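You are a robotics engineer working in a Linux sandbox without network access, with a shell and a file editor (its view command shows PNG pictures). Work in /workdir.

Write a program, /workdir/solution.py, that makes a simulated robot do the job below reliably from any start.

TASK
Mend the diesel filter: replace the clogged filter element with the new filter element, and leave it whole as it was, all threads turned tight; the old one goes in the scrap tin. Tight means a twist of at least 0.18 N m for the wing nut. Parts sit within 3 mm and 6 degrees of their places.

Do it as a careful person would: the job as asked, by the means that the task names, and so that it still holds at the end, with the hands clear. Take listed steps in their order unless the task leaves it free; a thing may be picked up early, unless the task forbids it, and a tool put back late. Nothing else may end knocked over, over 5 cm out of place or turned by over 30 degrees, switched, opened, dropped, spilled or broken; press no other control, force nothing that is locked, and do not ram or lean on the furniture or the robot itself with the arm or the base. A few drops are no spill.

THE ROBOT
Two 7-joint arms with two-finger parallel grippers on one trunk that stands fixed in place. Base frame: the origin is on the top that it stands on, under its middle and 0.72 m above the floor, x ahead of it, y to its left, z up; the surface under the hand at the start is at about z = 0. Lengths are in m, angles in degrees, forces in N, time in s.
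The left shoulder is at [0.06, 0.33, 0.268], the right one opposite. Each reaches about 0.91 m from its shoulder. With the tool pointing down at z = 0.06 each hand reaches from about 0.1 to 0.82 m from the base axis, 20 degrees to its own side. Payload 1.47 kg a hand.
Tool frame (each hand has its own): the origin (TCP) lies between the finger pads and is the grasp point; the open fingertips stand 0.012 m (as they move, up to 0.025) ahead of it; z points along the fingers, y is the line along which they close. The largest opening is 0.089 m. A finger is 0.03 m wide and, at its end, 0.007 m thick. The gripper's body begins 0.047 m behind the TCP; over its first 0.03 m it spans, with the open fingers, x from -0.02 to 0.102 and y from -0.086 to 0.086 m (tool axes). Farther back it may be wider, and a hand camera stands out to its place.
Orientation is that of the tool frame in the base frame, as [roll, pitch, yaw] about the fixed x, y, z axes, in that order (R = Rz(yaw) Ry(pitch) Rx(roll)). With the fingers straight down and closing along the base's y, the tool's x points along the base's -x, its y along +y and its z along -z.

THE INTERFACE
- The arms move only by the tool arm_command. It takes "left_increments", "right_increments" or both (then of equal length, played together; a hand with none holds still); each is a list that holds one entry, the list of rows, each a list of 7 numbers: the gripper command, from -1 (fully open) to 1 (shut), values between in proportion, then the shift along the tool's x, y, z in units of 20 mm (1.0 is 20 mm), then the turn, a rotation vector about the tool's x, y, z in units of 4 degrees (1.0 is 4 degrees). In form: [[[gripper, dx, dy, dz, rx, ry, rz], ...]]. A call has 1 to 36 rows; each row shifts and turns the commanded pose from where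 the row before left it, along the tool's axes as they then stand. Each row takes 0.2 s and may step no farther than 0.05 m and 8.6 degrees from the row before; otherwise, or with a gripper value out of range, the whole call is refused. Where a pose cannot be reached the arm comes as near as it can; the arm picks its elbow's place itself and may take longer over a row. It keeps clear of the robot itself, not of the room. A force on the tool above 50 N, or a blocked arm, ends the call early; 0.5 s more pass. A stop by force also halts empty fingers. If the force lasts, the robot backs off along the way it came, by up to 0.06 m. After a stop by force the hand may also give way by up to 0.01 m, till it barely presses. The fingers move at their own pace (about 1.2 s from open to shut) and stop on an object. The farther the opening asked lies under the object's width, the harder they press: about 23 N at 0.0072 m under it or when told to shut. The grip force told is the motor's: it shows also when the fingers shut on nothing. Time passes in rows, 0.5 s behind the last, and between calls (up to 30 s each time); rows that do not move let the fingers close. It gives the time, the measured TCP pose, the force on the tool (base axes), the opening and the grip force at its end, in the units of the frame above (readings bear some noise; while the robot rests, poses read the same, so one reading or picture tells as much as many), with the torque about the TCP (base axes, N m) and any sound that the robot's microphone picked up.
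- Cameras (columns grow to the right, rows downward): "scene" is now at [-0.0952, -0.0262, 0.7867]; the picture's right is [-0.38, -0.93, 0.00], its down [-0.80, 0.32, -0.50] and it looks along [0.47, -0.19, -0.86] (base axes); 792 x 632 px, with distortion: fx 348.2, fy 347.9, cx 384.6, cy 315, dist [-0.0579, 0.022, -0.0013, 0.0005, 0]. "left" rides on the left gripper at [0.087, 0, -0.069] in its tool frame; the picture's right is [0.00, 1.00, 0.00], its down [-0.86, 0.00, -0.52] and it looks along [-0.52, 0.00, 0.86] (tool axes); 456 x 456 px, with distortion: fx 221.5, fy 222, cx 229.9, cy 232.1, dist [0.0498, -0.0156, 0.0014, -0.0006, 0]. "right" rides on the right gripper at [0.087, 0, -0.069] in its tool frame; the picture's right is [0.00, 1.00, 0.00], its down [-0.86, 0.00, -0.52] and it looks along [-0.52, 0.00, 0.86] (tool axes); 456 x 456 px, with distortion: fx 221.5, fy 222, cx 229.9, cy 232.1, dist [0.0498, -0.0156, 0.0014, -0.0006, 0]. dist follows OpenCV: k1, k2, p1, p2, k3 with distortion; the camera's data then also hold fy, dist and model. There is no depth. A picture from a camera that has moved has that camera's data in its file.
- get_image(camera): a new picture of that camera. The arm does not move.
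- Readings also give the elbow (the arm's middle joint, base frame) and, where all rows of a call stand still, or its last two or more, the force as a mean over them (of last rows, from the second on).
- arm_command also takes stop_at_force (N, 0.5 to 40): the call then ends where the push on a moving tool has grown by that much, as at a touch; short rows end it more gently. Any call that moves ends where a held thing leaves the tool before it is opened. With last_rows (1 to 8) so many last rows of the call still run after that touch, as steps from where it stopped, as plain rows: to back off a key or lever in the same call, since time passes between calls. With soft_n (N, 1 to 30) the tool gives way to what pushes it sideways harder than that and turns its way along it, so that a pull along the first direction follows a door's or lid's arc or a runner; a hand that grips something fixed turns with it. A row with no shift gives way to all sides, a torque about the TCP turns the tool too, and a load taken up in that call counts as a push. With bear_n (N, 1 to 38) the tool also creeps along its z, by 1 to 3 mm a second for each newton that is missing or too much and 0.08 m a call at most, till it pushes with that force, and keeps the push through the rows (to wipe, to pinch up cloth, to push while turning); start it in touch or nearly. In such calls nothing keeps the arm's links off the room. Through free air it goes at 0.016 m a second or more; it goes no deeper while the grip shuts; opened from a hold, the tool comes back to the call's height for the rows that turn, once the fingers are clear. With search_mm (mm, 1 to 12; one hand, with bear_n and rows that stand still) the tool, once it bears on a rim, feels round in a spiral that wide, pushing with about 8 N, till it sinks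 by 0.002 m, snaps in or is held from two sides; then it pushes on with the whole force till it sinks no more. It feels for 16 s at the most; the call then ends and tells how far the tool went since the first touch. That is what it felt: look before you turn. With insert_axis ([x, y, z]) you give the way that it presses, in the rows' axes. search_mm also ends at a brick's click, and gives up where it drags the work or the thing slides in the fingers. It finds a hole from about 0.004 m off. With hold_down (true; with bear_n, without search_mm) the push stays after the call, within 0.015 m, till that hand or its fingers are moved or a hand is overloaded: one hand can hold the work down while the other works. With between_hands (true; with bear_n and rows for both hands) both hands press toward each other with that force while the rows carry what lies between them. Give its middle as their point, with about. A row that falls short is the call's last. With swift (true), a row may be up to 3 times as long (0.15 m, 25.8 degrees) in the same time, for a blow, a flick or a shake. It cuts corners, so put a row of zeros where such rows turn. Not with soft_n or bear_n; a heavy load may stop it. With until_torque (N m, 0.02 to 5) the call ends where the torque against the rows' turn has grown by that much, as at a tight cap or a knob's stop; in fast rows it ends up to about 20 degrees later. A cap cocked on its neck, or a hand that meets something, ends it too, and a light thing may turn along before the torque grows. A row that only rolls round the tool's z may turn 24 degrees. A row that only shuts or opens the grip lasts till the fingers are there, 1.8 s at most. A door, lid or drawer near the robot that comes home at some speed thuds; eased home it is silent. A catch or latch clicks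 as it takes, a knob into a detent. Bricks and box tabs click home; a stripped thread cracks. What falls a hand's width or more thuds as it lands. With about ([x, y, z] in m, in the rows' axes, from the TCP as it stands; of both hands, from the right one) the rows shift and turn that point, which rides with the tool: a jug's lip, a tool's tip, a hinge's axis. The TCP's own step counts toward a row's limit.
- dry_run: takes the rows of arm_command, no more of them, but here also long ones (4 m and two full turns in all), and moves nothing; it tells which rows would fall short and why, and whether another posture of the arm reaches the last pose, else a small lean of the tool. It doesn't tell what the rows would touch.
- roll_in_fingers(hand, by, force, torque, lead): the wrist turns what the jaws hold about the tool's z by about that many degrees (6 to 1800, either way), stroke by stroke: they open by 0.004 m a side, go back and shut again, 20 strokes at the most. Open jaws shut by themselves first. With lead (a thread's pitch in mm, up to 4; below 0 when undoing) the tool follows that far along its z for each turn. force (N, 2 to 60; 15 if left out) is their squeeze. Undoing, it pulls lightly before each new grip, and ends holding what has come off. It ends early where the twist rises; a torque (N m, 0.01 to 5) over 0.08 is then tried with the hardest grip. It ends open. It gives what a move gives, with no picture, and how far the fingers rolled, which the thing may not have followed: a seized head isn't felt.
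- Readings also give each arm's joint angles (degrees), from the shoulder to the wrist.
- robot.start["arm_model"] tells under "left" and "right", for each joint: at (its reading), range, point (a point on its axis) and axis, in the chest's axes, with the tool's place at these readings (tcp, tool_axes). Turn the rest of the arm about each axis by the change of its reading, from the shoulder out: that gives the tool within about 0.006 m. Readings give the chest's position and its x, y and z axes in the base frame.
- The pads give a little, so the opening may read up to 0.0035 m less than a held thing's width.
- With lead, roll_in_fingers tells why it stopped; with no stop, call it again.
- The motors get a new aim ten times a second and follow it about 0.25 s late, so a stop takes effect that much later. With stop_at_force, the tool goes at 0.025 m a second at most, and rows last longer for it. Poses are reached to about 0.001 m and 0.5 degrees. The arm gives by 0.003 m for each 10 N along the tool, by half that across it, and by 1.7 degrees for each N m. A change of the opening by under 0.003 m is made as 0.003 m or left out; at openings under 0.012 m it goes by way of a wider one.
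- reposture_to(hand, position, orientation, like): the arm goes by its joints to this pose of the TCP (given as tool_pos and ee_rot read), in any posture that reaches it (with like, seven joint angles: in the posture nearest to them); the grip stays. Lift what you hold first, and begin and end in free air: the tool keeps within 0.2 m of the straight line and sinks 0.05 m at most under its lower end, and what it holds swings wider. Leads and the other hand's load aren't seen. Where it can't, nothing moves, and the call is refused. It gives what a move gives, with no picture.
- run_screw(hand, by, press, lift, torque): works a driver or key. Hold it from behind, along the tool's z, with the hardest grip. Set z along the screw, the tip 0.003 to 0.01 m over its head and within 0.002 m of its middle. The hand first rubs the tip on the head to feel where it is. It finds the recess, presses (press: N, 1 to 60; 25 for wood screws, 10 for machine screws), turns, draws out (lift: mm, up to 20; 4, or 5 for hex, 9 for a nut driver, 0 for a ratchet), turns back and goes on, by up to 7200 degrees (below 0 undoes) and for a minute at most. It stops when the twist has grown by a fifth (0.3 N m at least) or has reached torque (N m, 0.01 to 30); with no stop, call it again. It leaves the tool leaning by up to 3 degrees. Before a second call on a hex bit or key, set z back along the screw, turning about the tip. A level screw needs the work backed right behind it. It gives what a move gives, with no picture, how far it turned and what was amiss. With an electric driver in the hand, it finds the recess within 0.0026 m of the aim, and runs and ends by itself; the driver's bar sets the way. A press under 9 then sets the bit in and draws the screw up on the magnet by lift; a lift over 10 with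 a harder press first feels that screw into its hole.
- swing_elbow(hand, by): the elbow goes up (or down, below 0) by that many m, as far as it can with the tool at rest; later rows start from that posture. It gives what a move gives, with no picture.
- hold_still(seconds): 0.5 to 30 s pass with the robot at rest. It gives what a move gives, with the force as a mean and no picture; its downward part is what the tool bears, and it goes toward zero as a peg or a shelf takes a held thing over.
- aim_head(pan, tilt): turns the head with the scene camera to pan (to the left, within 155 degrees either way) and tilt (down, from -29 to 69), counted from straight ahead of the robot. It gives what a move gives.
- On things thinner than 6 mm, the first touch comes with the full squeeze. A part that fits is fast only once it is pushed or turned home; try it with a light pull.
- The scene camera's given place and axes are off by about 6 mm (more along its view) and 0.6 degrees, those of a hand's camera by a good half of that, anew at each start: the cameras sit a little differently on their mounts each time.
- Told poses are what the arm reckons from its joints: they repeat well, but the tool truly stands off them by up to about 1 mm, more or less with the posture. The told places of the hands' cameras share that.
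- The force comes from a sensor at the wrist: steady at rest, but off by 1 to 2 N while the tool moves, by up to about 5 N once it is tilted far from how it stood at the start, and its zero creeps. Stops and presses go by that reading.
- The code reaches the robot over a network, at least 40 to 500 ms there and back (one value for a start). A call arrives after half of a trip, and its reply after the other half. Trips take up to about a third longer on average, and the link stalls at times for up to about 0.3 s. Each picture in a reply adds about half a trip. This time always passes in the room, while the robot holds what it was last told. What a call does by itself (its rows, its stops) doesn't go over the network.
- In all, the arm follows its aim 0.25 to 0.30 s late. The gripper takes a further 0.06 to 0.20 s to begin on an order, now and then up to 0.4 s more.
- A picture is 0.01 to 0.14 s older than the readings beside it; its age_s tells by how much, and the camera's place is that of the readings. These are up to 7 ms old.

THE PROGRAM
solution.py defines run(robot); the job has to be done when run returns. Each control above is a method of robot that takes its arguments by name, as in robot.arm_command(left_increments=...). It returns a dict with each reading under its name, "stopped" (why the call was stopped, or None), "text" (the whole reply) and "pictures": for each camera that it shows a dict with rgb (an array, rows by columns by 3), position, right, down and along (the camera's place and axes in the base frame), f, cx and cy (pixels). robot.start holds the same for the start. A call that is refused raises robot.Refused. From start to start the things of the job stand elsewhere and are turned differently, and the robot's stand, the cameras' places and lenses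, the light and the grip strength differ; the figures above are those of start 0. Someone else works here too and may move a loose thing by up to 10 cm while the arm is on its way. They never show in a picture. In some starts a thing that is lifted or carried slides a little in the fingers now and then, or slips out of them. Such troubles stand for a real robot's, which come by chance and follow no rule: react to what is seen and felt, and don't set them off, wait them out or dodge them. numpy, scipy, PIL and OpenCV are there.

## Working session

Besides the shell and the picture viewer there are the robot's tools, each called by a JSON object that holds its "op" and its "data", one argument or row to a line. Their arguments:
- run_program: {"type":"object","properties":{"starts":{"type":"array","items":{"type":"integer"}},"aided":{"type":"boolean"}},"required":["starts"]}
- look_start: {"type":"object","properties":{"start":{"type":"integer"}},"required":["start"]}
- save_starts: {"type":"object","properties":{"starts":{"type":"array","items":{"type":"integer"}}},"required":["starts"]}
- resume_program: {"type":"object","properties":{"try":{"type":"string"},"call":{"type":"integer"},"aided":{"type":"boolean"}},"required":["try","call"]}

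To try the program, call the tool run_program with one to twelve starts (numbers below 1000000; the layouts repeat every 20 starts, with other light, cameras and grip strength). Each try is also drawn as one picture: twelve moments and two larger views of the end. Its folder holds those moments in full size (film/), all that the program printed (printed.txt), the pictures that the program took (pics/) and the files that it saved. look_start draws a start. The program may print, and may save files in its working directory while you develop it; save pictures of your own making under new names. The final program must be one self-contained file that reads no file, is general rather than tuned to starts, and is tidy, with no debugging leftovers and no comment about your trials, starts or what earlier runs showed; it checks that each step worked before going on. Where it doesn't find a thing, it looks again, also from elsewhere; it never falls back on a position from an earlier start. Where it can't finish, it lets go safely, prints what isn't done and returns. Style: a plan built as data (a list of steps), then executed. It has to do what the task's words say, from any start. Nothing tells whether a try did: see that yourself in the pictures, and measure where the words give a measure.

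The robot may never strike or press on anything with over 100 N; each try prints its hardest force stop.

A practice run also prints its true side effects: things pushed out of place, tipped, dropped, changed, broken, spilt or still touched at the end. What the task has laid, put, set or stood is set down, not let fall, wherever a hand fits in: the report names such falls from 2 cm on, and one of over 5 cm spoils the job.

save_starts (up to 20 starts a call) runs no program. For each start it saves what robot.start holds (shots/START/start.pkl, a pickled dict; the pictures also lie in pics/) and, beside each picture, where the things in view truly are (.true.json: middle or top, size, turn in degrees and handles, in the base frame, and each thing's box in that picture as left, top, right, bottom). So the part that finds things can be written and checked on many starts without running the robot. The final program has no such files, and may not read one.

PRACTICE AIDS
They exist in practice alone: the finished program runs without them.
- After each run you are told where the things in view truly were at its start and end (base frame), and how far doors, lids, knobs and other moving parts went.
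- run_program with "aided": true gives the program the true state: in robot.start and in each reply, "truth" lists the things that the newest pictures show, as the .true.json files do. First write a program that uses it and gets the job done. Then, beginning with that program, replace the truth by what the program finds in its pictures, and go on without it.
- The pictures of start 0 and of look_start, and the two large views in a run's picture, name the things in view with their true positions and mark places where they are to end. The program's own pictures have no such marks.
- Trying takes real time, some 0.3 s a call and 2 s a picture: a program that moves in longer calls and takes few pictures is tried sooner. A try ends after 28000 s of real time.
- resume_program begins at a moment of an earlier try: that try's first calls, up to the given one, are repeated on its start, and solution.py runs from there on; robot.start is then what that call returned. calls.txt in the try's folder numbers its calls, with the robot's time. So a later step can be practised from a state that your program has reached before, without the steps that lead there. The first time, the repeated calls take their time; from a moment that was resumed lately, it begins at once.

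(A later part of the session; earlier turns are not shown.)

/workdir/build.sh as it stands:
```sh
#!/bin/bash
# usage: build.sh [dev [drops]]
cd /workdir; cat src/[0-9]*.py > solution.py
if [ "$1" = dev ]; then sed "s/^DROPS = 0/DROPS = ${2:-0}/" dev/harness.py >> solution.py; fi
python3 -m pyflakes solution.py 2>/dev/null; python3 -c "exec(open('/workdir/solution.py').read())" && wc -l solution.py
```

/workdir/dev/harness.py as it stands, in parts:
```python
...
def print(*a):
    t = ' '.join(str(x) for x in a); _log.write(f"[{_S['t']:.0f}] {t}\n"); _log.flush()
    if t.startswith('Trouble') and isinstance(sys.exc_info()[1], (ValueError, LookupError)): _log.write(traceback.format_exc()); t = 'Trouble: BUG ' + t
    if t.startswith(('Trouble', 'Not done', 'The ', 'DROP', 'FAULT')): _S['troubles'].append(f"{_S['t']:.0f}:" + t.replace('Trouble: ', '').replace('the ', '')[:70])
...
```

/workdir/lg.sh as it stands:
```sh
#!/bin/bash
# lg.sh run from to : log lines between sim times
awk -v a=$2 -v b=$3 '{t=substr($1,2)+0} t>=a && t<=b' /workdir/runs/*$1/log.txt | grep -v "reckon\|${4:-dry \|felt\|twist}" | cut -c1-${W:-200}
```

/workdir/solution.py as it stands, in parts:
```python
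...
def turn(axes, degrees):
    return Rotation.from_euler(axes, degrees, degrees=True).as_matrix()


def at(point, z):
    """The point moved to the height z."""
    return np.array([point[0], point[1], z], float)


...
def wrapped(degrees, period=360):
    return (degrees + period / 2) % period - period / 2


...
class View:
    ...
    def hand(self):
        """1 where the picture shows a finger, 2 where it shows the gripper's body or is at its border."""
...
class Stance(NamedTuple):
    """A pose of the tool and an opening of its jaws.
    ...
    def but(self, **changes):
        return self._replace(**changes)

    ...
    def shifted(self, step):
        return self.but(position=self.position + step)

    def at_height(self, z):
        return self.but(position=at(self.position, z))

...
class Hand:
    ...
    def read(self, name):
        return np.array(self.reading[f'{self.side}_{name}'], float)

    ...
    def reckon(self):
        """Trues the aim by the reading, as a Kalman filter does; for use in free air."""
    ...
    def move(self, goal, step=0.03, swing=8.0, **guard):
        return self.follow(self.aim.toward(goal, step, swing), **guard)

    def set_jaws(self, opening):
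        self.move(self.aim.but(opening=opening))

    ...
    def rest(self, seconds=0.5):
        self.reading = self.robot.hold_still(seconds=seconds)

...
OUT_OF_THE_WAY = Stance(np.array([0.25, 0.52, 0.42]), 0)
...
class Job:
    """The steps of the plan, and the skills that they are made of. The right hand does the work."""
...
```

{"op": "run_program", "data": {
  "starts": [112,121,145],
  "aided": true
}}

```text
start 112: the program ran to its end; ended at 22 s after 10 calls; force stops 0; side effects: none; picture: runs/025_start112/film.png
truly, at the start (base frame, m): new filter element middle [0.392, -0.116, 0.05], turned 139.0 degrees; filter cover middle [0.3, 0.091, 0.106], turned -90.0 degrees; copper washer middle [0.3, 0.091, 0.143], turned -90.0 degrees; wing nut middle [0.3, 0.091, 0.157], turned -90.0 degrees; scrap tin middle [0.24, -0.084, 0.033], turned -90.0 degrees; thick short bolt middle [0.452, 0.319, 0.011], turned 67.0 degrees; small nut middle [0.476, 0.337, 0.007], turned -30.0 degrees; small nut middle [0.492, 0.326, 0.007], turned -50.0 degrees; filter body middle [0.3, 0.091, 0.084], turned -90.0 degrees; thin short bolt middle [0.478, 0.355, 0.009], turned 105.0 degrees; big nut middle [0.469, 0.371, 0.009], turned -70.0 degrees; flat washer middle [0.503, 0.343, 0.005], turned -90.0 degrees; big nut middle [0.495, 0.377, 0.009], turned -90.0 degrees; ball stud middle [0.544, 0.362, 0.016], turned to -0.0 degrees (shut 0.0, open 22.0); ball joint middle [0.58, 0.347, 0.014], turned 122.0 degrees; long bright bolt middle [0.588, 0.394, 0.013], turned 86.0 degrees
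truly, at the end (base frame, m): new filter element middle [0.392, -0.116, 0.05], turned 139.0 degrees; filter cover middle [0.3, 0.091, 0.106], turned -90.0 degrees; copper washer middle [0.3, 0.091, 0.143], turned -90.0 degrees; wing nut middle [0.3, 0.091, 0.157], turned -90.0 degrees; scrap tin middle [0.239, -0.124, 0.033], turned -90.0 degrees; rubber seal middle [0.263, -0.209, 0.033], turned -90.0 degrees; rubber seal middle [0.321, -0.209, 0.033], turned -90.0 degrees; rubber seal middle [0.205, -0.209, 0.033], turned -90.0 degrees; rubber seal middle [0.379, -0.209, 0.033], turned -90.0 degrees; dust ring middle [0.263, -0.289, 0.033], turned -90.0 degrees; dust ring middle [0.321, -0.289, 0.033], turned -90.0 degrees; dust ring middle [0.205, -0.289, 0.033], turned -90.0 degrees; filter board middle [0.3, 0.016, 0.008], turned -90.0 degrees; dust ring middle [0.379, -0.289, 0.033], turned -90.0 degrees; filter body middle [0.3, 0.091, 0.084], turned -90.0 degrees; lorry joint cross middle [0.28, -0.436, 0.094], turned -90.0 degrees
truly, parts that move: ball stud turns from 0 (shut) to 22 (open) degrees: -0 at the start, -0 to -0 on the way, -0 at the end
{'name': 'scrap tin', 'centre': [0.24, -0.084, 0.033], 'size': [0.11, 0.1, 0.035], 'yaw': -90.0, 'tilt': 0, 'foot_top_z': [0.015, 0.05]}
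w 0.0027 [-0.1  0.2  0.4]
[0.  0.2 0.1]
[{'name': 'scrap tin', 'centre': [0.239, -0.124, 0.033], 'size': [0.11, 0.1, 0.035], 'yaw': -90.0, 'tilt': 0, 'foot_top_z': [0.015, 0.05]}] (0, -0.04, 0.001)

start 121: the program ran to its end; ended at 19 s after 10 calls; force stops 0; side effects: none; picture: runs/025_start121/film.png
truly, at the start (base frame, m): new filter element middle [0.514, -0.031, 0.025], turned -86.0 degrees; filter cover middle [0.3, 0.141, 0.106], turned -90.0 degrees; copper washer middle [0.3, 0.141, 0.143], turned -90.0 degrees; wing nut middle [0.3, 0.141, 0.157], turned -90.0 degrees; scrap tin middle [0.143, -0.044, 0.028], turned 94.0 degrees; thick short bolt middle [0.452, 0.369, 0.011], turned 67.0 degrees; thin short bolt middle [0.478, 0.405, 0.009], turned 105.0 degrees; small nut middle [0.476, 0.387, 0.007], turned -30.0 degrees; big nut middle [0.469, 0.421, 0.009], turned -70.0 degrees; small nut middle [0.492, 0.376, 0.007], turned -50.0 degrees; big nut middle [0.495, 0.427, 0.009], turned -90.0 degrees; flat washer middle [0.503, 0.393, 0.005], turned -90.0 degrees; filter body middle [0.3, 0.141, 0.084], turned -90.0 degrees; ball stud middle [0.544, 0.412, 0.016], turned to -0.0 degrees (shut 0.0, open 22.0); ball joint middle [0.58, 0.397, 0.014], turned 122.0 degrees; rubber seal middle [0.379, -0.159, 0.033], turned -90.0 degrees
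truly, at the end (base frame, m): new filter element middle [0.514, -0.031, 0.025], turned -86.0 degrees; filter cover middle [0.3, 0.141, 0.106], turned -90.0 degrees; copper washer middle [0.3, 0.141, 0.143], turned -90.0 degrees; wing nut middle [0.3, 0.141, 0.157], turned -90.0 degrees; scrap tin middle [0.11, -0.045, 0.025], turned 94.0 degrees; rubber seal middle [0.205, -0.159, 0.033], turned -90.0 degrees; rubber seal middle [0.263, -0.159, 0.033], turned -90.0 degrees; rubber seal middle [0.321, -0.159, 0.033], turned -90.0 degrees; dust ring middle [0.205, -0.239, 0.033], turned -90.0 degrees; filter board middle [0.3, 0.066, 0.008], turned -90.0 degrees; dust ring middle [0.263, -0.239, 0.033], turned -90.0 degrees; filter body middle [0.3, 0.141, 0.084], turned -90.0 degrees; rubber seal middle [0.379, -0.159, 0.033], turned -90.0 degrees; dust ring middle [0.321, -0.239, 0.033], turned -90.0 degrees; dust ring middle [0.379, -0.239, 0.033], turned -90.0 degrees; lorry joint cross middle [0.28, -0.386, 0.094], turned -90.0 degrees
truly, parts that move: ball stud turns from 0 (shut) to 22 (open) degrees: -0 at the start, -0 to -0 on the way, -0 at the end
{'name': 'scrap tin', 'centre': [0.143, -0.044, 0.028], 'size': [0.11, 0.1, 0.035], 'yaw': 94.0, 'tilt': 12, 'foot_top_z': [0.0, 0.056]}
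w 0.0029 [ 0.   0.1 -0.1]
[ 0.1  0.5 -0.1]
[{'name': 'scrap tin', 'centre': [0.11, -0.045, 0.025], 'size': [0.11, 0.1, 0.035], 'yaw': 94.0, 'tilt': 9, 'foot_top_z': [0.0, 0.05]}] (-0.033, 0, 0)

start 145: the program ran to its end; ended at 20 s after 10 calls; force stops 0; side effects: none; picture: runs/025_start145/film.png
truly, at the start (base frame, m): new filter element middle [0.437, -0.025, 0.05], turned 175.0 degrees; filter cover middle [0.35, 0.091, 0.106], turned -90.0 degrees; copper washer middle [0.35, 0.091, 0.143], turned -90.0 degrees; wing nut middle [0.35, 0.091, 0.157], turned -90.0 degrees; scrap tin middle [0.19, -0.065, 0.028], turned 114.0 degrees; filter body middle [0.35, 0.091, 0.084], turned -90.0 degrees; thick short bolt middle [0.502, 0.319, 0.011], turned 67.0 degrees; small nut middle [0.526, 0.337, 0.007], turned -30.0 degrees; small nut middle [0.542, 0.326, 0.007], turned -50.0 degrees; rubber seal middle [0.371, -0.209, 0.033], turned -90.0 degrees; thin short bolt middle [0.528, 0.355, 0.009], turned 105.0 degrees; rubber seal middle [0.429, -0.209, 0.033], turned -90.0 degrees; rubber seal middle [0.313, -0.209, 0.033], turned -90.0 degrees; big nut middle [0.519, 0.371, 0.009], turned -70.0 degrees; filter board middle [0.35, 0.016, 0.008], turned -90.0 degrees; flat washer middle [0.553, 0.343, 0.005], turned -90.0 degrees
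truly, at the end (base frame, m): new filter element middle [0.437, -0.025, 0.05], turned 175.0 degrees; filter cover middle [0.35, 0.091, 0.106], turned -90.0 degrees; copper washer middle [0.35, 0.091, 0.143], turned -90.0 degrees; wing nut middle [0.35, 0.091, 0.157], turned -90.0 degrees; scrap tin middle [0.15, -0.055, 0.025], turned 114.0 degrees; rubber seal middle [0.255, -0.209, 0.033], turned -90.0 degrees; filter body middle [0.35, 0.091, 0.084], turned -90.0 degrees; filter board middle [0.35, 0.016, 0.008], turned -90.0 degrees; rubber seal middle [0.313, -0.209, 0.033], turned -90.0 degrees; rubber seal middle [0.371, -0.209, 0.033], turned -90.0 degrees; dust ring middle [0.255, -0.289, 0.033], turned -90.0 degrees; dust ring middle [0.313, -0.289, 0.033], turned -90.0 degrees; rubber seal middle [0.429, -0.209, 0.033], turned -90.0 degrees; dust ring middle [0.371, -0.289, 0.033], turned -90.0 degrees; dust ring middle [0.429, -0.289, 0.033], turned -90.0 degrees
{'name': 'scrap tin', 'centre': [0.19, -0.065, 0.028], 'size': [0.11, 0.1, 0.035], 'yaw': 114.0, 'tilt': 9, 'foot_top_z': [0.0, 0.057]}
w 0.0027 [-0.1  0.2  0.2]
[0.2 0.  0.3]
[{'name': 'scrap tin', 'centre': [0.15, -0.055, 0.025], 'size': [0.11, 0.1, 0.035], 'yaw': 114.0, 'tilt': 7, 'foot_top_z': [0.0, 0.05]}] (-0.04, 0.01, 0)
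```

View /workdir/runs/025_start121/film.png

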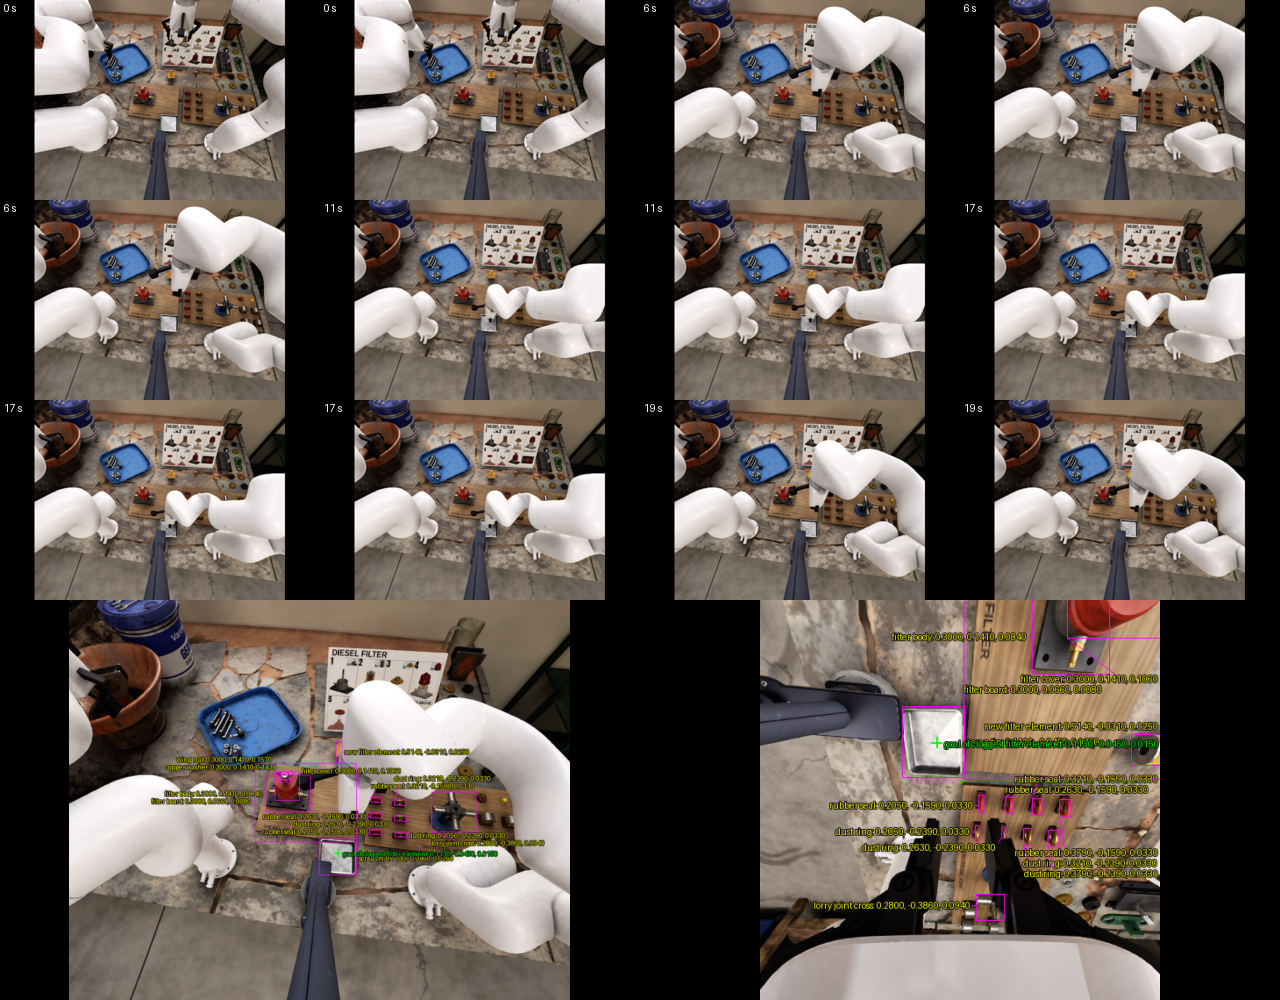

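View /workdir/runs/023_start161/film.png

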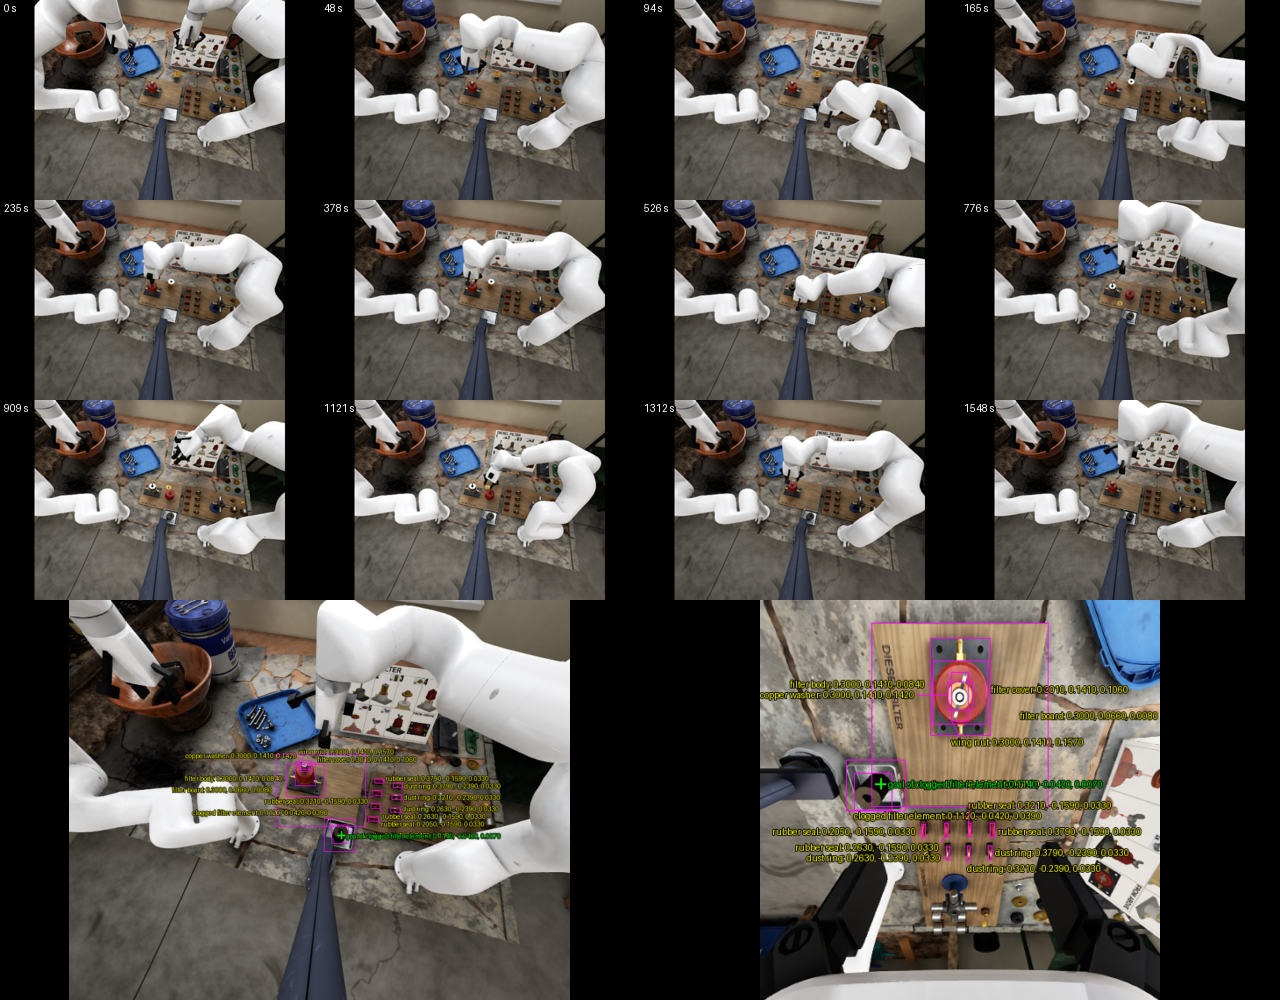

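```bash
cd /workdir && cat > /tmp/exp.py <<'E'

def run(robot):
    job = Job(robot); hand = job.hand
    T = {t['name']: t for t in robot.start['truth']}
    tin = T['scrap tin']
    job.left.move(OUT_OF_THE_WAY, step=0.04)
    c = np.array(tin['centre']); yaw = wrapped(tin['yaw'], 180) % 180
    n = turn('z', yaw - 90)[:, 0]
    rim = c + n * 0.047
    g = Stance(at(rim, c[2] + 0.0175 + (0.008 if tin['tilt'] > 3 else 0) + 0.010), yaw - 180, 0, 0.03)
    hand.move(hand.aim.at_height(0.36)); hand.move(g.at_height(0.36)); hand.move(g.at_height(0.12)); hand.reckon()
    hand.move(g, 0.005, stop_at_force=5); hand.set_jaws(0)
    d, dy = SHIFT(tin)
    hand.move(hand.aim.shifted(np.array(d)).but(yaw=hand.aim.yaw + dy), 0.003); print(hand.read('force'))
    hand.set_jaws(0.03); hand.move(hand.aim.at_height(0.3)); hand.rest(3)
    print([t for t in robot.get_image(camera='right')['truth'] if t['name'] == 'scrap tin'], d)
SHIFT = lambda tin: ((-0.033, 0, 0), -4) if tin['tilt'] > 3 and tin['centre'][0] < 0.17 else ((0.034, 0.0, 0), 0) if tin['tilt'] > 3 else ((0, -0.06, 0.001), 0)
E
cat src/[0-9]*.py /tmp/exp.py > solution.py
```

```text
(no output)
```

{"op": "run_program", "data": {
  "starts": [112,161,145],
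  "aided": true
}}

```text
start 112: the program crashed; ended at 19 s after 7 calls; force stops 0; side effects: df tin is still touched; picture: runs/026_start112/film.png
truly, at the start (base frame, m): new filter element middle [0.392, -0.116, 0.05], turned 139.0 degrees; filter cover middle [0.3, 0.091, 0.106], turned -90.0 degrees; copper washer middle [0.3, 0.091, 0.143], turned -90.0 degrees; wing nut middle [0.3, 0.091, 0.157], turned -90.0 degrees; scrap tin middle [0.24, -0.084, 0.033], turned -90.0 degrees; thick short bolt middle [0.452, 0.319, 0.011], turned 67.0 degrees; small nut middle [0.476, 0.337, 0.007], turned -30.0 degrees; small nut middle [0.492, 0.326, 0.007], turned -50.0 degrees; filter body middle [0.3, 0.091, 0.084], turned -90.0 degrees; thin short bolt middle [0.478, 0.355, 0.009], turned 105.0 degrees; big nut middle [0.469, 0.371, 0.009], turned -70.0 degrees; flat washer middle [0.503, 0.343, 0.005], turned -90.0 degrees; big nut middle [0.495, 0.377, 0.009], turned -90.0 degrees; ball stud middle [0.544, 0.362, 0.016], turned to -0.0 degrees (shut 0.0, open 22.0); ball joint middle [0.58, 0.347, 0.014], turned 122.0 degrees; long bright bolt middle [0.588, 0.394, 0.013], turned 86.0 degrees
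truly, at the end (base frame, m): new filter element middle [0.392, -0.116, 0.05], turned 139.0 degrees; filter cover middle [0.3, 0.091, 0.106], turned -90.0 degrees; copper washer middle [0.3, 0.091, 0.143], turned -90.0 degrees; wing nut middle [0.3, 0.091, 0.157], turned -90.0 degrees; scrap tin middle [0.24, -0.133, 0.037], turned -91.0 degrees; rubber seal middle [0.263, -0.209, 0.033], turned -90.0 degrees; rubber seal middle [0.321, -0.209, 0.033], turned -90.0 degrees; rubber seal middle [0.205, -0.209, 0.033], turned -90.0 degrees; rubber seal middle [0.379, -0.209, 0.033], turned -90.0 degrees; dust ring middle [0.263, -0.289, 0.033], turned -90.0 degrees; dust ring middle [0.321, -0.289, 0.033], turned -90.0 degrees; filter board middle [0.3, 0.016, 0.008], turned -90.0 degrees; dust ring middle [0.205, -0.289, 0.033], turned -90.0 degrees; filter body middle [0.3, 0.091, 0.084], turned -90.0 degrees; lorry joint cross middle [0.28, -0.436, 0.094], turned -90.0 degrees; joint board middle [0.3, -0.436, 0.05], turned -90.0 degrees
truly, parts that move: ball stud turns from 0 (shut) to 22 (open) degrees: -0 at the start, -0 to -0 on the way, -0 at the end
Traceback (most recent call last):
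  File "solution.py", line 1718, in run
    hand.move(hand.aim.shifted(np.array(d)).but(yaw=hand.aim.yaw + dy), 0.003); print(hand.read('force'))
    ~~~~~~~~~^^^^^^^^^^^^^^^^^^^^^^^^^^^^^^^^^^^^^^^^^^^^^^^^^^^^^^^^^^^^^^^^^
  File "solution.py", line 780, in move
    return self.follow(self.aim.toward(goal, step, swing), **guard)
           ~~~~~~~~~~~^^^^^^^^^^^^^^^^^^^^^^^^^^^^^^^^^^^^^^^^^^^^^
  File "solution.py", line 776, in follow
    raise Trouble(f'the {self.side} arm did not get there: {stopped or "out of reach"}')
<run_path>.Trouble: the right arm did not get there: out of reach

start 161: the program ran to its end; ended at 30 s after 11 calls; force stops 0; side effects: df tin was pushed out of place; picture: runs/026_start161/film.png
truly, at the start (base frame, m): new filter element middle [0.514, -0.031, 0.025], turned -86.0 degrees; filter cover middle [0.3, 0.141, 0.106], turned -90.0 degrees; copper washer middle [0.3, 0.141, 0.143], turned -90.0 degrees; wing nut middle [0.3, 0.141, 0.157], turned -90.0 degrees; scrap tin middle [0.143, -0.044, 0.028], turned 94.0 degrees; thick short bolt middle [0.452, 0.369, 0.011], turned 67.0 degrees; filter body middle [0.3, 0.141, 0.084], turned -90.0 degrees; rubber seal middle [0.379, -0.159, 0.033], turned -90.0 degrees; small nut middle [0.476, 0.387, 0.007], turned -30.0 degrees; thin short bolt middle [0.478, 0.405, 0.009], turned 105.0 degrees; big nut middle [0.469, 0.421, 0.009], turned -70.0 degrees; small nut middle [0.492, 0.376, 0.007], turned -50.0 degrees; rubber seal middle [0.321, -0.159, 0.033], turned -90.0 degrees; flat washer middle [0.503, 0.393, 0.005], turned -90.0 degrees; big nut middle [0.495, 0.427, 0.009], turned -90.0 degrees; ball stud middle [0.544, 0.412, 0.016], turned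 to -0.0 degrees (shut 0.0, open 22.0)
truly, at the end (base frame, m): new filter element middle [0.514, -0.031, 0.025], turned -86.0 degrees; filter cover middle [0.3, 0.141, 0.106], turned -90.0 degrees; copper washer middle [0.3, 0.141, 0.143], turned -90.0 degrees; wing nut middle [0.3, 0.141, 0.157], turned -90.0 degrees; scrap tin middle [0.111, -0.042, 0.018], turned 90.0 degrees; rubber seal middle [0.205, -0.159, 0.033], turned -90.0 degrees; rubber seal middle [0.263, -0.159, 0.033], turned -90.0 degrees; rubber seal middle [0.321, -0.159, 0.033], turned -90.0 degrees; dust ring middle [0.205, -0.239, 0.033], turned -90.0 degrees; filter board middle [0.3, 0.066, 0.008], turned -90.0 degrees; dust ring middle [0.263, -0.239, 0.033], turned -90.0 degrees; filter body middle [0.3, 0.141, 0.084], turned -90.0 degrees; rubber seal middle [0.379, -0.159, 0.033], turned -90.0 degrees; dust ring middle [0.321, -0.239, 0.033], turned -90.0 degrees; dust ring middle [0.379, -0.239, 0.033], turned -90.0 degrees; lorry joint cross middle [0.28, -0.386, 0.094], turned -90.0 degrees
truly, parts that move: ball stud turns from 0 (shut) to 22 (open) degrees: -0 at the start, -0 to -0 on the way, -0 at the end
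[-0.1 -0.4  0.2]
[{'name': 'scrap tin', 'centre': [0.111, -0.042, 0.018], 'size': [0.11, 0.1, 0.035], 'yaw': 90.0, 'tilt': 0, 'foot_top_z': [0.0, 0.035]}] (-0.033, 0, 0)

start 145: the program ran to its end; ended at 24 s after 11 calls; force stops 0; side effects: none; picture: runs/026_start145/film.png
truly, at the start (base frame, m): new filter element middle [0.437, -0.025, 0.05], turned 175.0 degrees; filter cover middle [0.35, 0.091, 0.106], turned -90.0 degrees; copper washer middle [0.35, 0.091, 0.143], turned -90.0 degrees; wing nut middle [0.35, 0.091, 0.157], turned -90.0 degrees; scrap tin middle [0.19, -0.065, 0.028], turned 114.0 degrees; filter body middle [0.35, 0.091, 0.084], turned -90.0 degrees; thick short bolt middle [0.502, 0.319, 0.011], turned 67.0 degrees; small nut middle [0.526, 0.337, 0.007], turned -30.0 degrees; small nut middle [0.542, 0.326, 0.007], turned -50.0 degrees; rubber seal middle [0.371, -0.209, 0.033], turned -90.0 degrees; thin short bolt middle [0.528, 0.355, 0.009], turned 105.0 degrees; rubber seal middle [0.429, -0.209, 0.033], turned -90.0 degrees; rubber seal middle [0.313, -0.209, 0.033], turned -90.0 degrees; big nut middle [0.519, 0.371, 0.009], turned -70.0 degrees; filter board middle [0.35, 0.016, 0.008], turned -90.0 degrees; flat washer middle [0.553, 0.343, 0.005], turned -90.0 degrees
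truly, at the end (base frame, m): new filter element middle [0.437, -0.025, 0.05], turned 175.0 degrees; filter cover middle [0.35, 0.091, 0.106], turned -90.0 degrees; copper washer middle [0.35, 0.091, 0.143], turned -90.0 degrees; wing nut middle [0.35, 0.091, 0.157], turned -90.0 degrees; scrap tin middle [0.224, -0.065, 0.033], turned 115.0 degrees; filter board middle [0.35, 0.016, 0.008], turned -90.0 degrees; filter body middle [0.35, 0.091, 0.084], turned -90.0 degrees; rubber seal middle [0.255, -0.209, 0.033], turned -90.0 degrees; rubber seal middle [0.313, -0.209, 0.033], turned -90.0 degrees; rubber seal middle [0.371, -0.209, 0.033], turned -90.0 degrees; rubber seal middle [0.429, -0.209, 0.033], turned -90.0 degrees; dust ring middle [0.255, -0.289, 0.033], turned -90.0 degrees; dust ring middle [0.313, -0.289, 0.033], turned -90.0 degrees; dust ring middle [0.371, -0.289, 0.033], turned -90.0 degrees; dust ring middle [0.429, -0.289, 0.033], turned -90.0 degrees; lorry joint cross middle [0.33, -0.436, 0.094], turned -90.0 degrees
[-0.2 -0.2  0.3]
[{'name': 'scrap tin', 'centre': [0.224, -0.065, 0.033], 'size': [0.11, 0.1, 0.035], 'yaw': 115.0, 'tilt': 0, 'foot_top_z': [0.015, 0.05]}] (0.034, 0.0, 0)
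```

```bash
cd /workdir && ./build.sh; grep -h "inspect\|Trouble" runs/023_start161/log.txt runs/023_start174/log.txt runs/023_start166/log.txt | cut -c1-170; ls dev/*.py
```

```text
1704 solution.py
[86]   inspect p13 True (145.5 -43.5 32.5) tin e=0.73 c=0.23 x=3092 at (143.6 -43.5 28.8) tilt 13 | true d=(0.6 0.5 0.8) tilt 12
[114]   inspect p16 True (516.0 -28.0 39.5) new e=0.52 c=0.54 x=1234 at (515.2 -30.3 24.1) tilt 84 | true d=(1.2 0.7 -0.9) tilt 90
[186]   inspect p21 True (389.5 7.4 50.4) new e=0.73 c=0.25 x=1382 at (391.4 7.1 51.5) tilt 2 | true d=(-0.6 0.1 1.5) tilt 180
[370] Trouble: the right arm did not get there: stopped in row 4 (right hand): the held thing left the tool; the commanded pose is now the measured one
[401]   inspect p27 False (300.7 141.3 193.2) washer e=0.90 c=0.00 x=4 at (275.5 131.7 20.8) tilt 70 | true d=(60.5 -12.3 2.8) tilt 0
[463]   inspect p34 True (210.0 150.0 10.2) washer e=0.81 c=0.69 x=511 at (215.8 144.1 18.1) tilt 2 | true d=(0.8 0.1 0.1) tilt 0
[552]   inspect p41 False (143.6 -43.5 28.8) tin e=0.45 c=0.02 x=3087 at (108.2 -44.4 32.7) tilt 10 | true d=(-8.8 -2.4 7.7) tilt 9
[601]   inspect p48 True (115.5 -43.5 17.5) tin e=0.65 c=0.19 x=3019 at (118.1 -41.8 25.6) tilt 10 | true d=(1.1 0.2 0.6) tilt 9
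[674]   inspect p53 True (119.2 -42.4 50.8) old e=0.69 c=0.64 x=1375 at (114.9 -41.8 47.7) tilt 10 | true d=(-0.1 0.2 0.7) tilt 9
[761] Trouble: the right arm did not get there: stopped in row 5 (right hand): the held thing left the tool; the commanded pose is now the measured one
[795]   inspect p63 True (209.6 54.7 59.2) plate e=0.81 c=0.55 x=745 at (209.2 55.8 12.8) tilt 179 | true d=(0.2 0.8 -9.2) tilt 0
[871]   inspect p68 True (378.9 29.7 36.1) plate e=0.81 c=0.43 x=761 at (371.5 14.0 12.4) tilt 179 | true d=(0.5 -0.0 -9.6) tilt 0
[901] Trouble: the jaws did not close on the pressure plate
[931]   inspect p73 True (371.3 14.2 12.4) plate e=0.82 c=0.56 x=742 at (372.6 18.0 12.5) tilt 179 | true d=(0.6 -0.0 -9.5) tilt 0
[954] Trouble: the jaws did not close on the pressure plate
[984]   inspect p78 True (373.5 17.3 12.5) plate e=0.81 c=0.45 x=736 at (371.5 19.1 12.9) tilt 179 | true d=(0.5 0.1 -9.1) tilt 0
[1010] Trouble: the jaws did not close on the pressure plate
[1042]   inspect p83 True (372.4 16.8 12.9) plate e=0.82 c=0.32 x=734 at (372.4 21.9 13.1) tilt 178 | true d=(0.4 -0.1 -8.9) tilt 0
[1073] Trouble: the jaws did not close on the pressure plate
[1101]   inspect p88 True (372.1 22.1 13.1) plate e=0.81 c=0.54 x=735 at (370.8 25.7 12.8) tilt 179 | true d=(-0.2 0.7 -9.2) tilt 0
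[1126] Trouble: the jaws did not close on the pressure plate
[1157]   inspect p93 True (373.2 24.7 12.8) plate e=0.74 c=0.55 x=913 at (370.5 28.3 23.4) tilt 3 | true d=(0.5 0.3 1.4) tilt 0
[1226] Trouble: the right arm did not get there: stopped in row 4 (right hand): the held thing left the tool; the commanded pose is now the measured one
[1259]   inspect p102 True (294.1 -4.8 114.3) cover e=0.62 c=0.64 x=2489 at (294.4 -2.7 50.3) tilt 0 | true d=(0.4 0.3 0.3) tilt 0
[1535]   inspect p119 True (114.9 -41.8 47.7) old e=0.71 c=0.59 x=1222 at (111.7 -41.8 40.0) tilt 0 | true d=(-0.3 0.2 1.0) tilt 0
[63]   inspect p13 True (301.0 -94.5 32.5) tin e=0.75 c=0.08 x=3008 at (298.3 -92.4 33.4) tilt 0 | true d=(0.3 -0.4 0.4) tilt 0
[88]   inspect p16 True (552.0 -14.0 39.5) new e=0.55 c=0.56 x=1201 at (550.8 -15.7 26.4) tilt 87 | true d=(1.8 -0.7 1.4) tilt 90
[121] Trouble: the right arm did not get there: stopped in row 5 (right hand): the held thing left the tool; the commanded pose is now the measured one
[141]   inspect p21 True (251.1 104.5 267.1) new e=0.71 c=0.06 x=1465 at (250.8 71.7 51.6) tilt 1 | true d=(0.8 -0.3 1.6) tilt 180
[380]   inspect p32 True (298.4 -92.4 32.6) tin e=0.69 c=0.05 x=2997 at (298.1 -93.1 33.6) tilt 3 | true d=(0.1 -1.1 0.6) tilt 0
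[431]   inspect p37 True (298.1 -92.7 53.2) old e=0.74 c=0.71 x=1419 at (297.8 -92.7 55.2) tilt 0 | true d=(-0.2 0.3 1.2) tilt 0
[490] Trouble: the right arm did not get there: stopped in row 1 (right hand): the held thing left the tool; the commanded pose is now the measured one
[512]   inspect p46 True (246.4 147.8 176.0) plate e=0.78 c=0.56 x=720 at (248.2 148.1 12.1) tilt 177 | true d=(0.2 0.1 -9.9) tilt 0
[534] Trouble: the jaws did not close on the pressure plate
[552]   inspect p51 True (248.5 148.1 12.1) plate e=0.72 c=0.54 x=902 at (250.8 148.2 22.2) tilt 2 | true d=(0.8 -0.8 0.2) tilt 0
[641] Trouble: the right arm did not get there: stopped in row 8 (right hand): the held thing left the tool; the commanded pose is now the measured one
[663]   inspect p64 False (448.5 45.2 193.8) washer e=0.48 c=-0.95 x=369 at (422.1 68.5 26.7) tilt 59 | true d=(-9.9 -96.5 8.7) tilt 180
[706]   inspect p71 True (436.0 170.0 10.2) washer e=0.75 c=0.56 x=502 at (433.2 164.2 19.0) tilt 2 | true d=(1.2 -0.8 1.0) tilt 180
[881]   inspect p83 True (297.8 -92.6 55.2) old e=0.71 c=0.77 x=1410 at (298.1 -93.5 54.5) tilt 1 | true d=(0.1 -0.5 0.5) tilt 0
[79]   inspect p13 True (266.0 -84.1 32.5) tin e=0.74 c=0.25 x=2997 at (266.6 -85.8 33.8) tilt 0 | true d=(0.6 0.2 0.8) tilt 0
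[104]   inspect p16 True (564.0 -74.0 39.5) new e=0.60 c=0.51 x=1210 at (561.4 -77.3 23.9) tilt 87 | true d=(0.4 0.7 -1.1) tilt 90
[171]   inspect p21 True (250.9 95.6 51.1) new e=0.76 c=0.40 x=1423 at (250.9 96.3 51.3) tilt 0 | true d=(0.9 0.3 1.3) tilt 180
[457]   inspect p32 True (266.9 -85.7 32.7) tin e=0.72 c=0.19 x=3000 at (266.7 -85.9 32.9) tilt 1 | true d=(0.7 0.1 -0.1) tilt 0
[524]   inspect p37 True (267.6 -85.6 53.1) old e=0.78 c=0.70 x=1450 at (268.0 -85.3 55.5) tilt 0 | true d=(0.0 -0.3 1.5) tilt 0
[638] Trouble: the right arm did not get there: stopped in row 5 (right hand): the held thing left the tool; the commanded pose is now the measured one
[671]   inspect p50 True (392.3 -55.5 114.0) cover e=0.64 c=0.59 x=2520 at (392.5 -55.9 49.5) tilt 0 | true d=(0.5 0.1 -0.5) tilt 0
[758] Trouble: the right arm did not get there: stopped in row 26 (right hand): the held thing left the tool; the commanded pose is now the measured one
[788]   inspect p59 False (448.4 33.7 193.9) washer e=0.29 c=0.29 x=361 at (418.6 33.9 38.2) tilt 78 | true d=(14.6 -6.1 13.2) tilt 31
[831]   inspect p66 False (351.1 91.0 153.0) washer e=0.34 c=0.12 x=571 at (320.5 105.6 139.9) tilt 87 | true d=(-83.5 65.6 114.9) tilt 31
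[852]   inspect p69 False (294.0 -64.0 10.2) washer e=0.47 c=-0.64 x=271 at (306.2 -37.0 40.1) tilt 67 | true d=(-97.8 -77.0 15.1) tilt 31
[879]   inspect p72 True (408.0 42.0 10.2) washer e=0.79 c=-0.31 x=527 at (404.4 39.3 26.4) tilt 31 | true d=(0.4 -0.7 1.4) tilt 31
[911] Trouble: the jaws did not close on the copper washer
[942]   inspect p77 True (403.4 39.8 26.4) washer e=0.78 c=-0.26 x=512 at (402.2 43.0 25.8) tilt 34 | true d=(0.2 0.0 0.8) tilt 36
[962] Trouble: the jaws did not close on the copper washer
[990]   inspect p82 True (402.4 42.8 25.8) washer e=0.79 c=0.22 x=518 at (407.7 51.0 24.2) tilt 26 | true d=(0.7 0.0 0.2) tilt 27
[1012] Trouble: the jaws did not close on the copper washer
[1040]   inspect p87 True (407.5 50.7 24.2) washer e=0.79 c=0.75 x=529 at (412.4 52.0 18.0) tilt 1 | true d=(0.4 0.0 0.0) tilt 0
[1068] Trouble: the right arm did not get there: stopped in row 1 (right hand): the held thing left the tool; the commanded pose is now the measured one
[1080] Trouble: there is no way to get at the copper washer
[1104]   inspect p92 True (410.9 52.1 17.5) washer e=0.80 c=0.81 x=531 at (410.4 47.2 18.3) tilt 3 | true d=(0.4 0.2 0.3) tilt 0
[1130] Trouble: the jaws did not close on the copper washer
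dev/a1.py
dev/a2.py
dev/ba.py
dev/cases.py
dev/data.py
dev/drops.py
dev/e1.py
dev/e2.py
dev/e3.py
dev/e4.py
dev/e5.py
dev/e6.py
dev/e7.py
dev/e8.py
dev/e9.py
dev/eng.py
dev/geo.py
dev/harness.py
dev/ik.py
dev/insp_stats.py
dev/lib0.py
dev/park_test.py
dev/pkmont.py
dev/plan_test.py
dev/rim_test.py
dev/solution_017.py
dev/sub.py
dev/t.py
```

```bash
cd /workdir && W=210 ./lg.sh 023_start166 875 1200 "dry "; cat dev/insp_stats.py dev/cases.py dev/plan_test.py
```

```text
[879]   inspect p72 True (408.0 42.0 10.2) washer e=0.79 c=-0.31 x=527 at (404.4 39.3 26.4) tilt 31 | true d=(0.4 -0.7 1.4) tilt 31
[879]  grasp washer (420.8 39.1 45.9) y-1 l40 w42
[898]   REPOSTURE [  15.7   54.3   60.5   33.4  -10.3  129.1 -115.9] (420.8 39.1 350.0) y-1 l40 w42
[900]    ->  [  24.2   49.3   29.1   31.4   10.5  130.2 -125. ]
[902]   sighted p73 True washer e=0.82 c=-0.20 x=263 at (403.4 39.8 26.4) tilt 31 | true d=(-0.6 -0.2 1.4) tilt 31
[908]     felt -0.0 (0.5 0.4 0.8) [-0.07  0.1   0.27] [-0.4  0.9  0.5]
[908]   sighted p74 True washer e=0.76 c=0.37 x=322 at (403.3 39.6 26.4) tilt 31 | true d=(-0.7 -0.4 1.4) tilt 31
[911] Trouble: the jaws did not close on the copper washer
[922]   REPOSTURE [ 13.1  -6.9  34.4 103.3   3.8  81.9 -43. ] (351.0 15.9 350.0) y-90 l0 w89
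[924]    ->  [ 47.1  -4.9   2.7 102.3   0.2  82.8 -40.1]
[924]   regrouped; truth {'washer': ([0.402, 0.043, 0.025], 36)}
[942]   inspect p77 True (403.4 39.8 26.4) washer e=0.78 c=-0.26 x=512 at (402.2 43.0 25.8) tilt 34 | true d=(0.2 0.0 0.8) tilt 36
[942]  grasp washer (414.9 42.7 48.5) y-182 l-20 w42
[954]   sighted p78 True washer e=0.76 c=0.82 x=297 at (402.4 42.8 25.8) tilt 34 | true d=(0.4 -0.2 0.8) tilt 36
[958]     felt -0.0 (-0.4 -0.1 0.2) [-0.09  0.   -0.29] [-0.3  0.4  0.3]
[958]   sighted p79 True washer e=0.68 c=0.84 x=334 at (402.4 42.7 25.8) tilt 34 | true d=(0.4 -0.3 0.8) tilt 36
[962] Trouble: the jaws did not close on the copper washer
[974]   regrouped; truth {'washer': ([0.407, 0.051, 0.024], 27)}
[990]   inspect p82 True (402.4 42.8 25.8) washer e=0.79 c=0.22 x=518 at (407.7 51.0 24.2) tilt 26 | true d=(0.7 0.0 0.2) tilt 27
[990]  grasp washer (416.1 51.0 49.1) y-180 l0 w42
[1004]   sighted p83 True washer e=0.82 c=0.79 x=302 at (407.5 50.7 24.2) tilt 26 | true d=(0.5 -0.3 0.2) tilt 27
[1008]     felt -0.0 (0.0 -0.2 0.5) [ 0.1  -0.1   0.06] [-0.1  0.   0.2]
[1008]   sighted p84 True washer e=0.77 c=0.86 x=337 at (407.4 50.8 24.2) tilt 26 | true d=(0.4 -0.2 0.2) tilt 27
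[1012] Trouble: the jaws did not close on the copper washer
[1023]   REPOSTURE [ 16.3  -6.2  31.5 102.7   3.2  82.4 -42.7] (351.0 15.9 350.0) y-90 l0 w89
[1025]    ->  [ 4.780e+01 -5.200e+00  2.000e+00  1.028e+02  1.000e-01  8.230e+01
[1025]   regrouped; truth {'washer': ([0.412, 0.052, 0.018], 0)}
[1040]   inspect p87 True (407.5 50.7 24.2) washer e=0.79 c=0.75 x=529 at (412.4 52.0 18.0) tilt 1 | true d=(0.4 0.0 0.0) tilt 0
[1040]  grasp washer (418.1 50.7 44.7) y-194 l-30 w42
[1060]   sighted p88 True washer e=0.70 c=0.83 x=255 at (410.9 52.1 17.5) tilt 0 | true d=(-1.1 0.1 -0.5) tilt 0
[1065]     felt 0.0 (0.3 -0.2 0.3) [-0.17  0.04 -0.09] [0.1 0.6 2.3]
[1065]   sighted p89 True washer e=0.73 c=0.85 x=234 at (409.6 52.5 17.5) tilt 0 | true d=(-2.4 0.5 -0.5) tilt 0
[1068]   #522 stopped in row 1 (right hand): the held thing left the tool [0.4178, 0.0516, 0.0486] [-0.2, 0.1, 2.4] w 0.0
[1068] Trouble: the right arm did not get there: stopped in row 1 (right hand): the held thing left the tool; the commanded pose is now the measured one
[1080]   regrouped; truth {}
[1080] Trouble: there is no way to get at the copper washer
[1088]   regrouped; truth {'washer': ([0.41, 0.047, 0.018], 0)}
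[1104]   inspect p92 True (410.9 52.1 17.5) washer e=0.80 c=0.81 x=531 at (410.4 47.2 18.3) tilt 3 | true d=(0.4 0.2 0.3) tilt 0
[1104]  grasp washer (416.2 46.9 44.7) y-184 l-30 w42
[1122]   sighted p93 True washer e=0.69 c=0.84 x=243 at (409.0 47.1 17.5) tilt 0 | true d=(-1.0 0.1 -0.5) tilt 0
[1126]     felt 0.0 (-0.5 -0.5 -0.4) [-0.1  -0.19 -0.1 ] [-0.3  0.7  0.2]
[1126]   sighted p94 True washer e=0.76 c=0.86 x=229 at (408.8 47.1 17.5) tilt 0 | true d=(-1.2 0.1 -0.5) tilt 0
[1130] Trouble: the jaws did not close on the copper washer
[1142]   REPOSTURE [  2.1  -7.   44.4 102.3   5.   83.  -44.4] (351.0 15.9 350.0) y-90 l0 w89
[1144]    ->  [ 47.   -4.9   2.7 102.3   0.3  82.8 -40.2]
[1144]   regrouped; truth {'washer': ([0.41, 0.046, 0.018], 0)}
[1144] Not done: fit the copper washer; start the wing nut on its thread; tighten the wing nut; check the work
exec(open('/workdir/dev/eng.py').read())
import re
from multiprocessing import Pool
jobs=[]
for lg in G('01[56]_*/log.txt'):
    seen=set()
    for l in open(lg):
        m=re.search(r'inspect p(\d+) (\w+) \(([-\d. ]+)\) (\w+) e=([\d.]+)',l)
        if m and int(m[1]) not in seen and float(m[5])>=0.44:
            seen.add(int(m[1])); jobs.append((lg[:-8],int(m[1]),m[4],np.array(m[3].split(),float)/1e3))
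def one(j):
    run,n,name,place=j; views=[pk(glob.glob(f'{run}/{k:03d}_*.pk')[0]) for k in (n-2,n-1,n)]
    v=views[-1]; b=Bench(); b.things=v.things; b.board=Thing(BOARD,Pose(*v.d['board'])); kind=KINDS[name]
    others=b.others(name)+[w.load.carried(w.tool) for w in views if w.load]
    floors=HIGH_FLOORS if place[2]>.15 else LOW_FLOORS
    starts=scan(kind.shape,kind.materials,views,patch(place,.03,.0025),kind.attitudes,floors)
    if kind.seat and length((place-b.stud_top)[:2])<.03:
        starts+=scan(kind.shape,kind.materials,views,patch(b.stud_top,MM,MM),[np.eye(3)] if kind.round else KINDS['body'].attitudes,b.seat(name).pose.origin[2]+np.arange(0,.009,.002),1)
    s=settle(starts,kind.materials,views,others); t=s.thing
    inside=t.pose.outward(kind.shape.skin-1.5*MM*kind.shape.normals); sunk=np.mean(b.room(inside[:,None],others)<0)
    tr=v.d['all'].get(NM[name]); err=length(t.middle-tr['centre']) if tr else -1
    full=sum(w.draw(t.pose,*w.trace(t,[]))[2].sum() for w in views)
    return f"{name:6s} {'OK ' if err<.005 else 'BAD'} e={s.edges:.2f} c={s.colour:5.2f} x={s.extent:4.0f} vis={s.extent/max(full,1):.2f} sunk={sunk:.2f} low={t.points[:,2].min()*1e3:.0f} tilt={t.pose.tilt:.0f} {run[-3:]}/{n}"
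print(len(jobs))
with Pool(os.cpu_count()) as p: R=p.map(one,jobs,1)
open('/workdir/dev/insp_stats.txt','w').write('\n'.join(sorted(R))+'\n')
exec(open('/workdir/dev/eng.py').read())
CASES=[('017_start148',28,'nut',(440,40)),('017_start120',27,'nut',(446,24)),('017_start122',30,'nut',(492,68)),('017_start137',39,'nut',(234,124)),('017_start124',60,'plate',(290,228)),('017_start149',31,'cover',(310,-62)),('017_start145',43,'old',(155,-47))]
out=[];ims=[]
for run,n,name,p in CASES:
    views=[pk(G(f'{run}/{k:03d}_*.pk')[0]) for k in (n-2,n-1,n)]; v=views[-1]; b=Bench(); b.things=v.things; b.board=Thing(BOARD,Pose(*v.d['board'])); kind=KINDS[name]
    s=settle(scan(kind.shape,kind.materials,views,patch(np.array(p)/1e3,.02,.0025),kind.attitudes,LOW_FLOORS),kind.materials,views,b.others(name))
    b.things[name]=s.thing; out.append((run,name,{k:(t.pose.origin,t.pose.axes) for k,t in b.things.items()},v.d['board']))
    print(run,name,mm(s.thing.middle),round(s.thing.pose.tilt),'low',mm([s.thing.points[:,2].min()]),'pinches',len(b.pinches(name,range(-40,81,10))),'turnings',len(b.turnings(name)))
    ims.append(overlay(views[1],[s.thing],half=.075,size=330))
pickle.dump(out,open('/workdir/dev/cases.pkl','wb')); sheet(ims,4,'/workdir/pics/cases.png')
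exec(open('/workdir/dev/eng.py').read())
import collections
from multiprocessing import Pool
C=pickle.load(open('/workdir/dev/cases.pkl','rb'))+pickle.load(open('/workdir/dev/drops.pkl','rb'))
def bench(c):
    b=Bench(); b.things={k:Thing(SH[k],Pose(*x)) for k,x in c[2].items()}; b.board=Thing(BOARD,Pose(*c[3])); t=b.things[c[1]]
    if KINDS[c[1]].either_end and t.pose.tilt>90: t=centred(t.shape,t.middle,t.pose.axes@turn('x',180))
    b.things[c[1]]=b.levelled(c[1],t) if t.pose.tilt<UPRIGHT else t
    return b
def one(c):
    b=bench(c); name=c[1]; t=b.things[name]; t0=time.time(); F=at(b.stud_top,0)
    if length(t.middle[:2]-SHOULDER)>.72 or t.middle[0]<.08: r='far'
    elif (t.pose.tilt<UPRIGHT or b.on_stud(t)) and best_first(b.plain_grips(name,t)): r='plain'
    else:
        T=b.turnings(name); r='nogrip'; seen=set()
        for g,lean in T:
            r='noland'
            if len(seen)>12: break
            if (g.yaw,g.lean) in seen: continue
            seen.add((g.yaw,g.lean)); load=t.carried(g.pose.inverse())
            if next(b.on_board(name,load,g.but(lean=lean)),None): r='turn' if min(load.carried(g.but(lean=lean).pose).pose.tilt,999 if not KINDS[name].either_end else 180-load.carried(g.but(lean=lean).pose).pose.tilt)<=KINDS[name].rights else 'move'; break
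    return r,name,c[0],mm(t.middle-F),round(t.pose.tilt),'tin' if b.in_tin(t) else '',round(time.time()-t0,1)
if __name__=='__main__':
    sel=[c for c in C if len(sys.argv)<2 or c[0] in sys.argv[1:] or c[1] in sys.argv[1:]]
    with Pool(2) as p: R=p.map(one,sel,4)
    pickle.dump(R,open('/workdir/dev/plan_res.pkl','wb'))
    for n in SH:
        if any(r[1]==n for r in R): print(n,dict(collections.Counter(r[0] for r in R if r[1]==n)),'t max',max(r[-1] for r in R if r[1]==n))
    if os.environ.get('V'):
        for r in sorted(R):
            if r[0][:2]=='no': print(*r[:-1])
```

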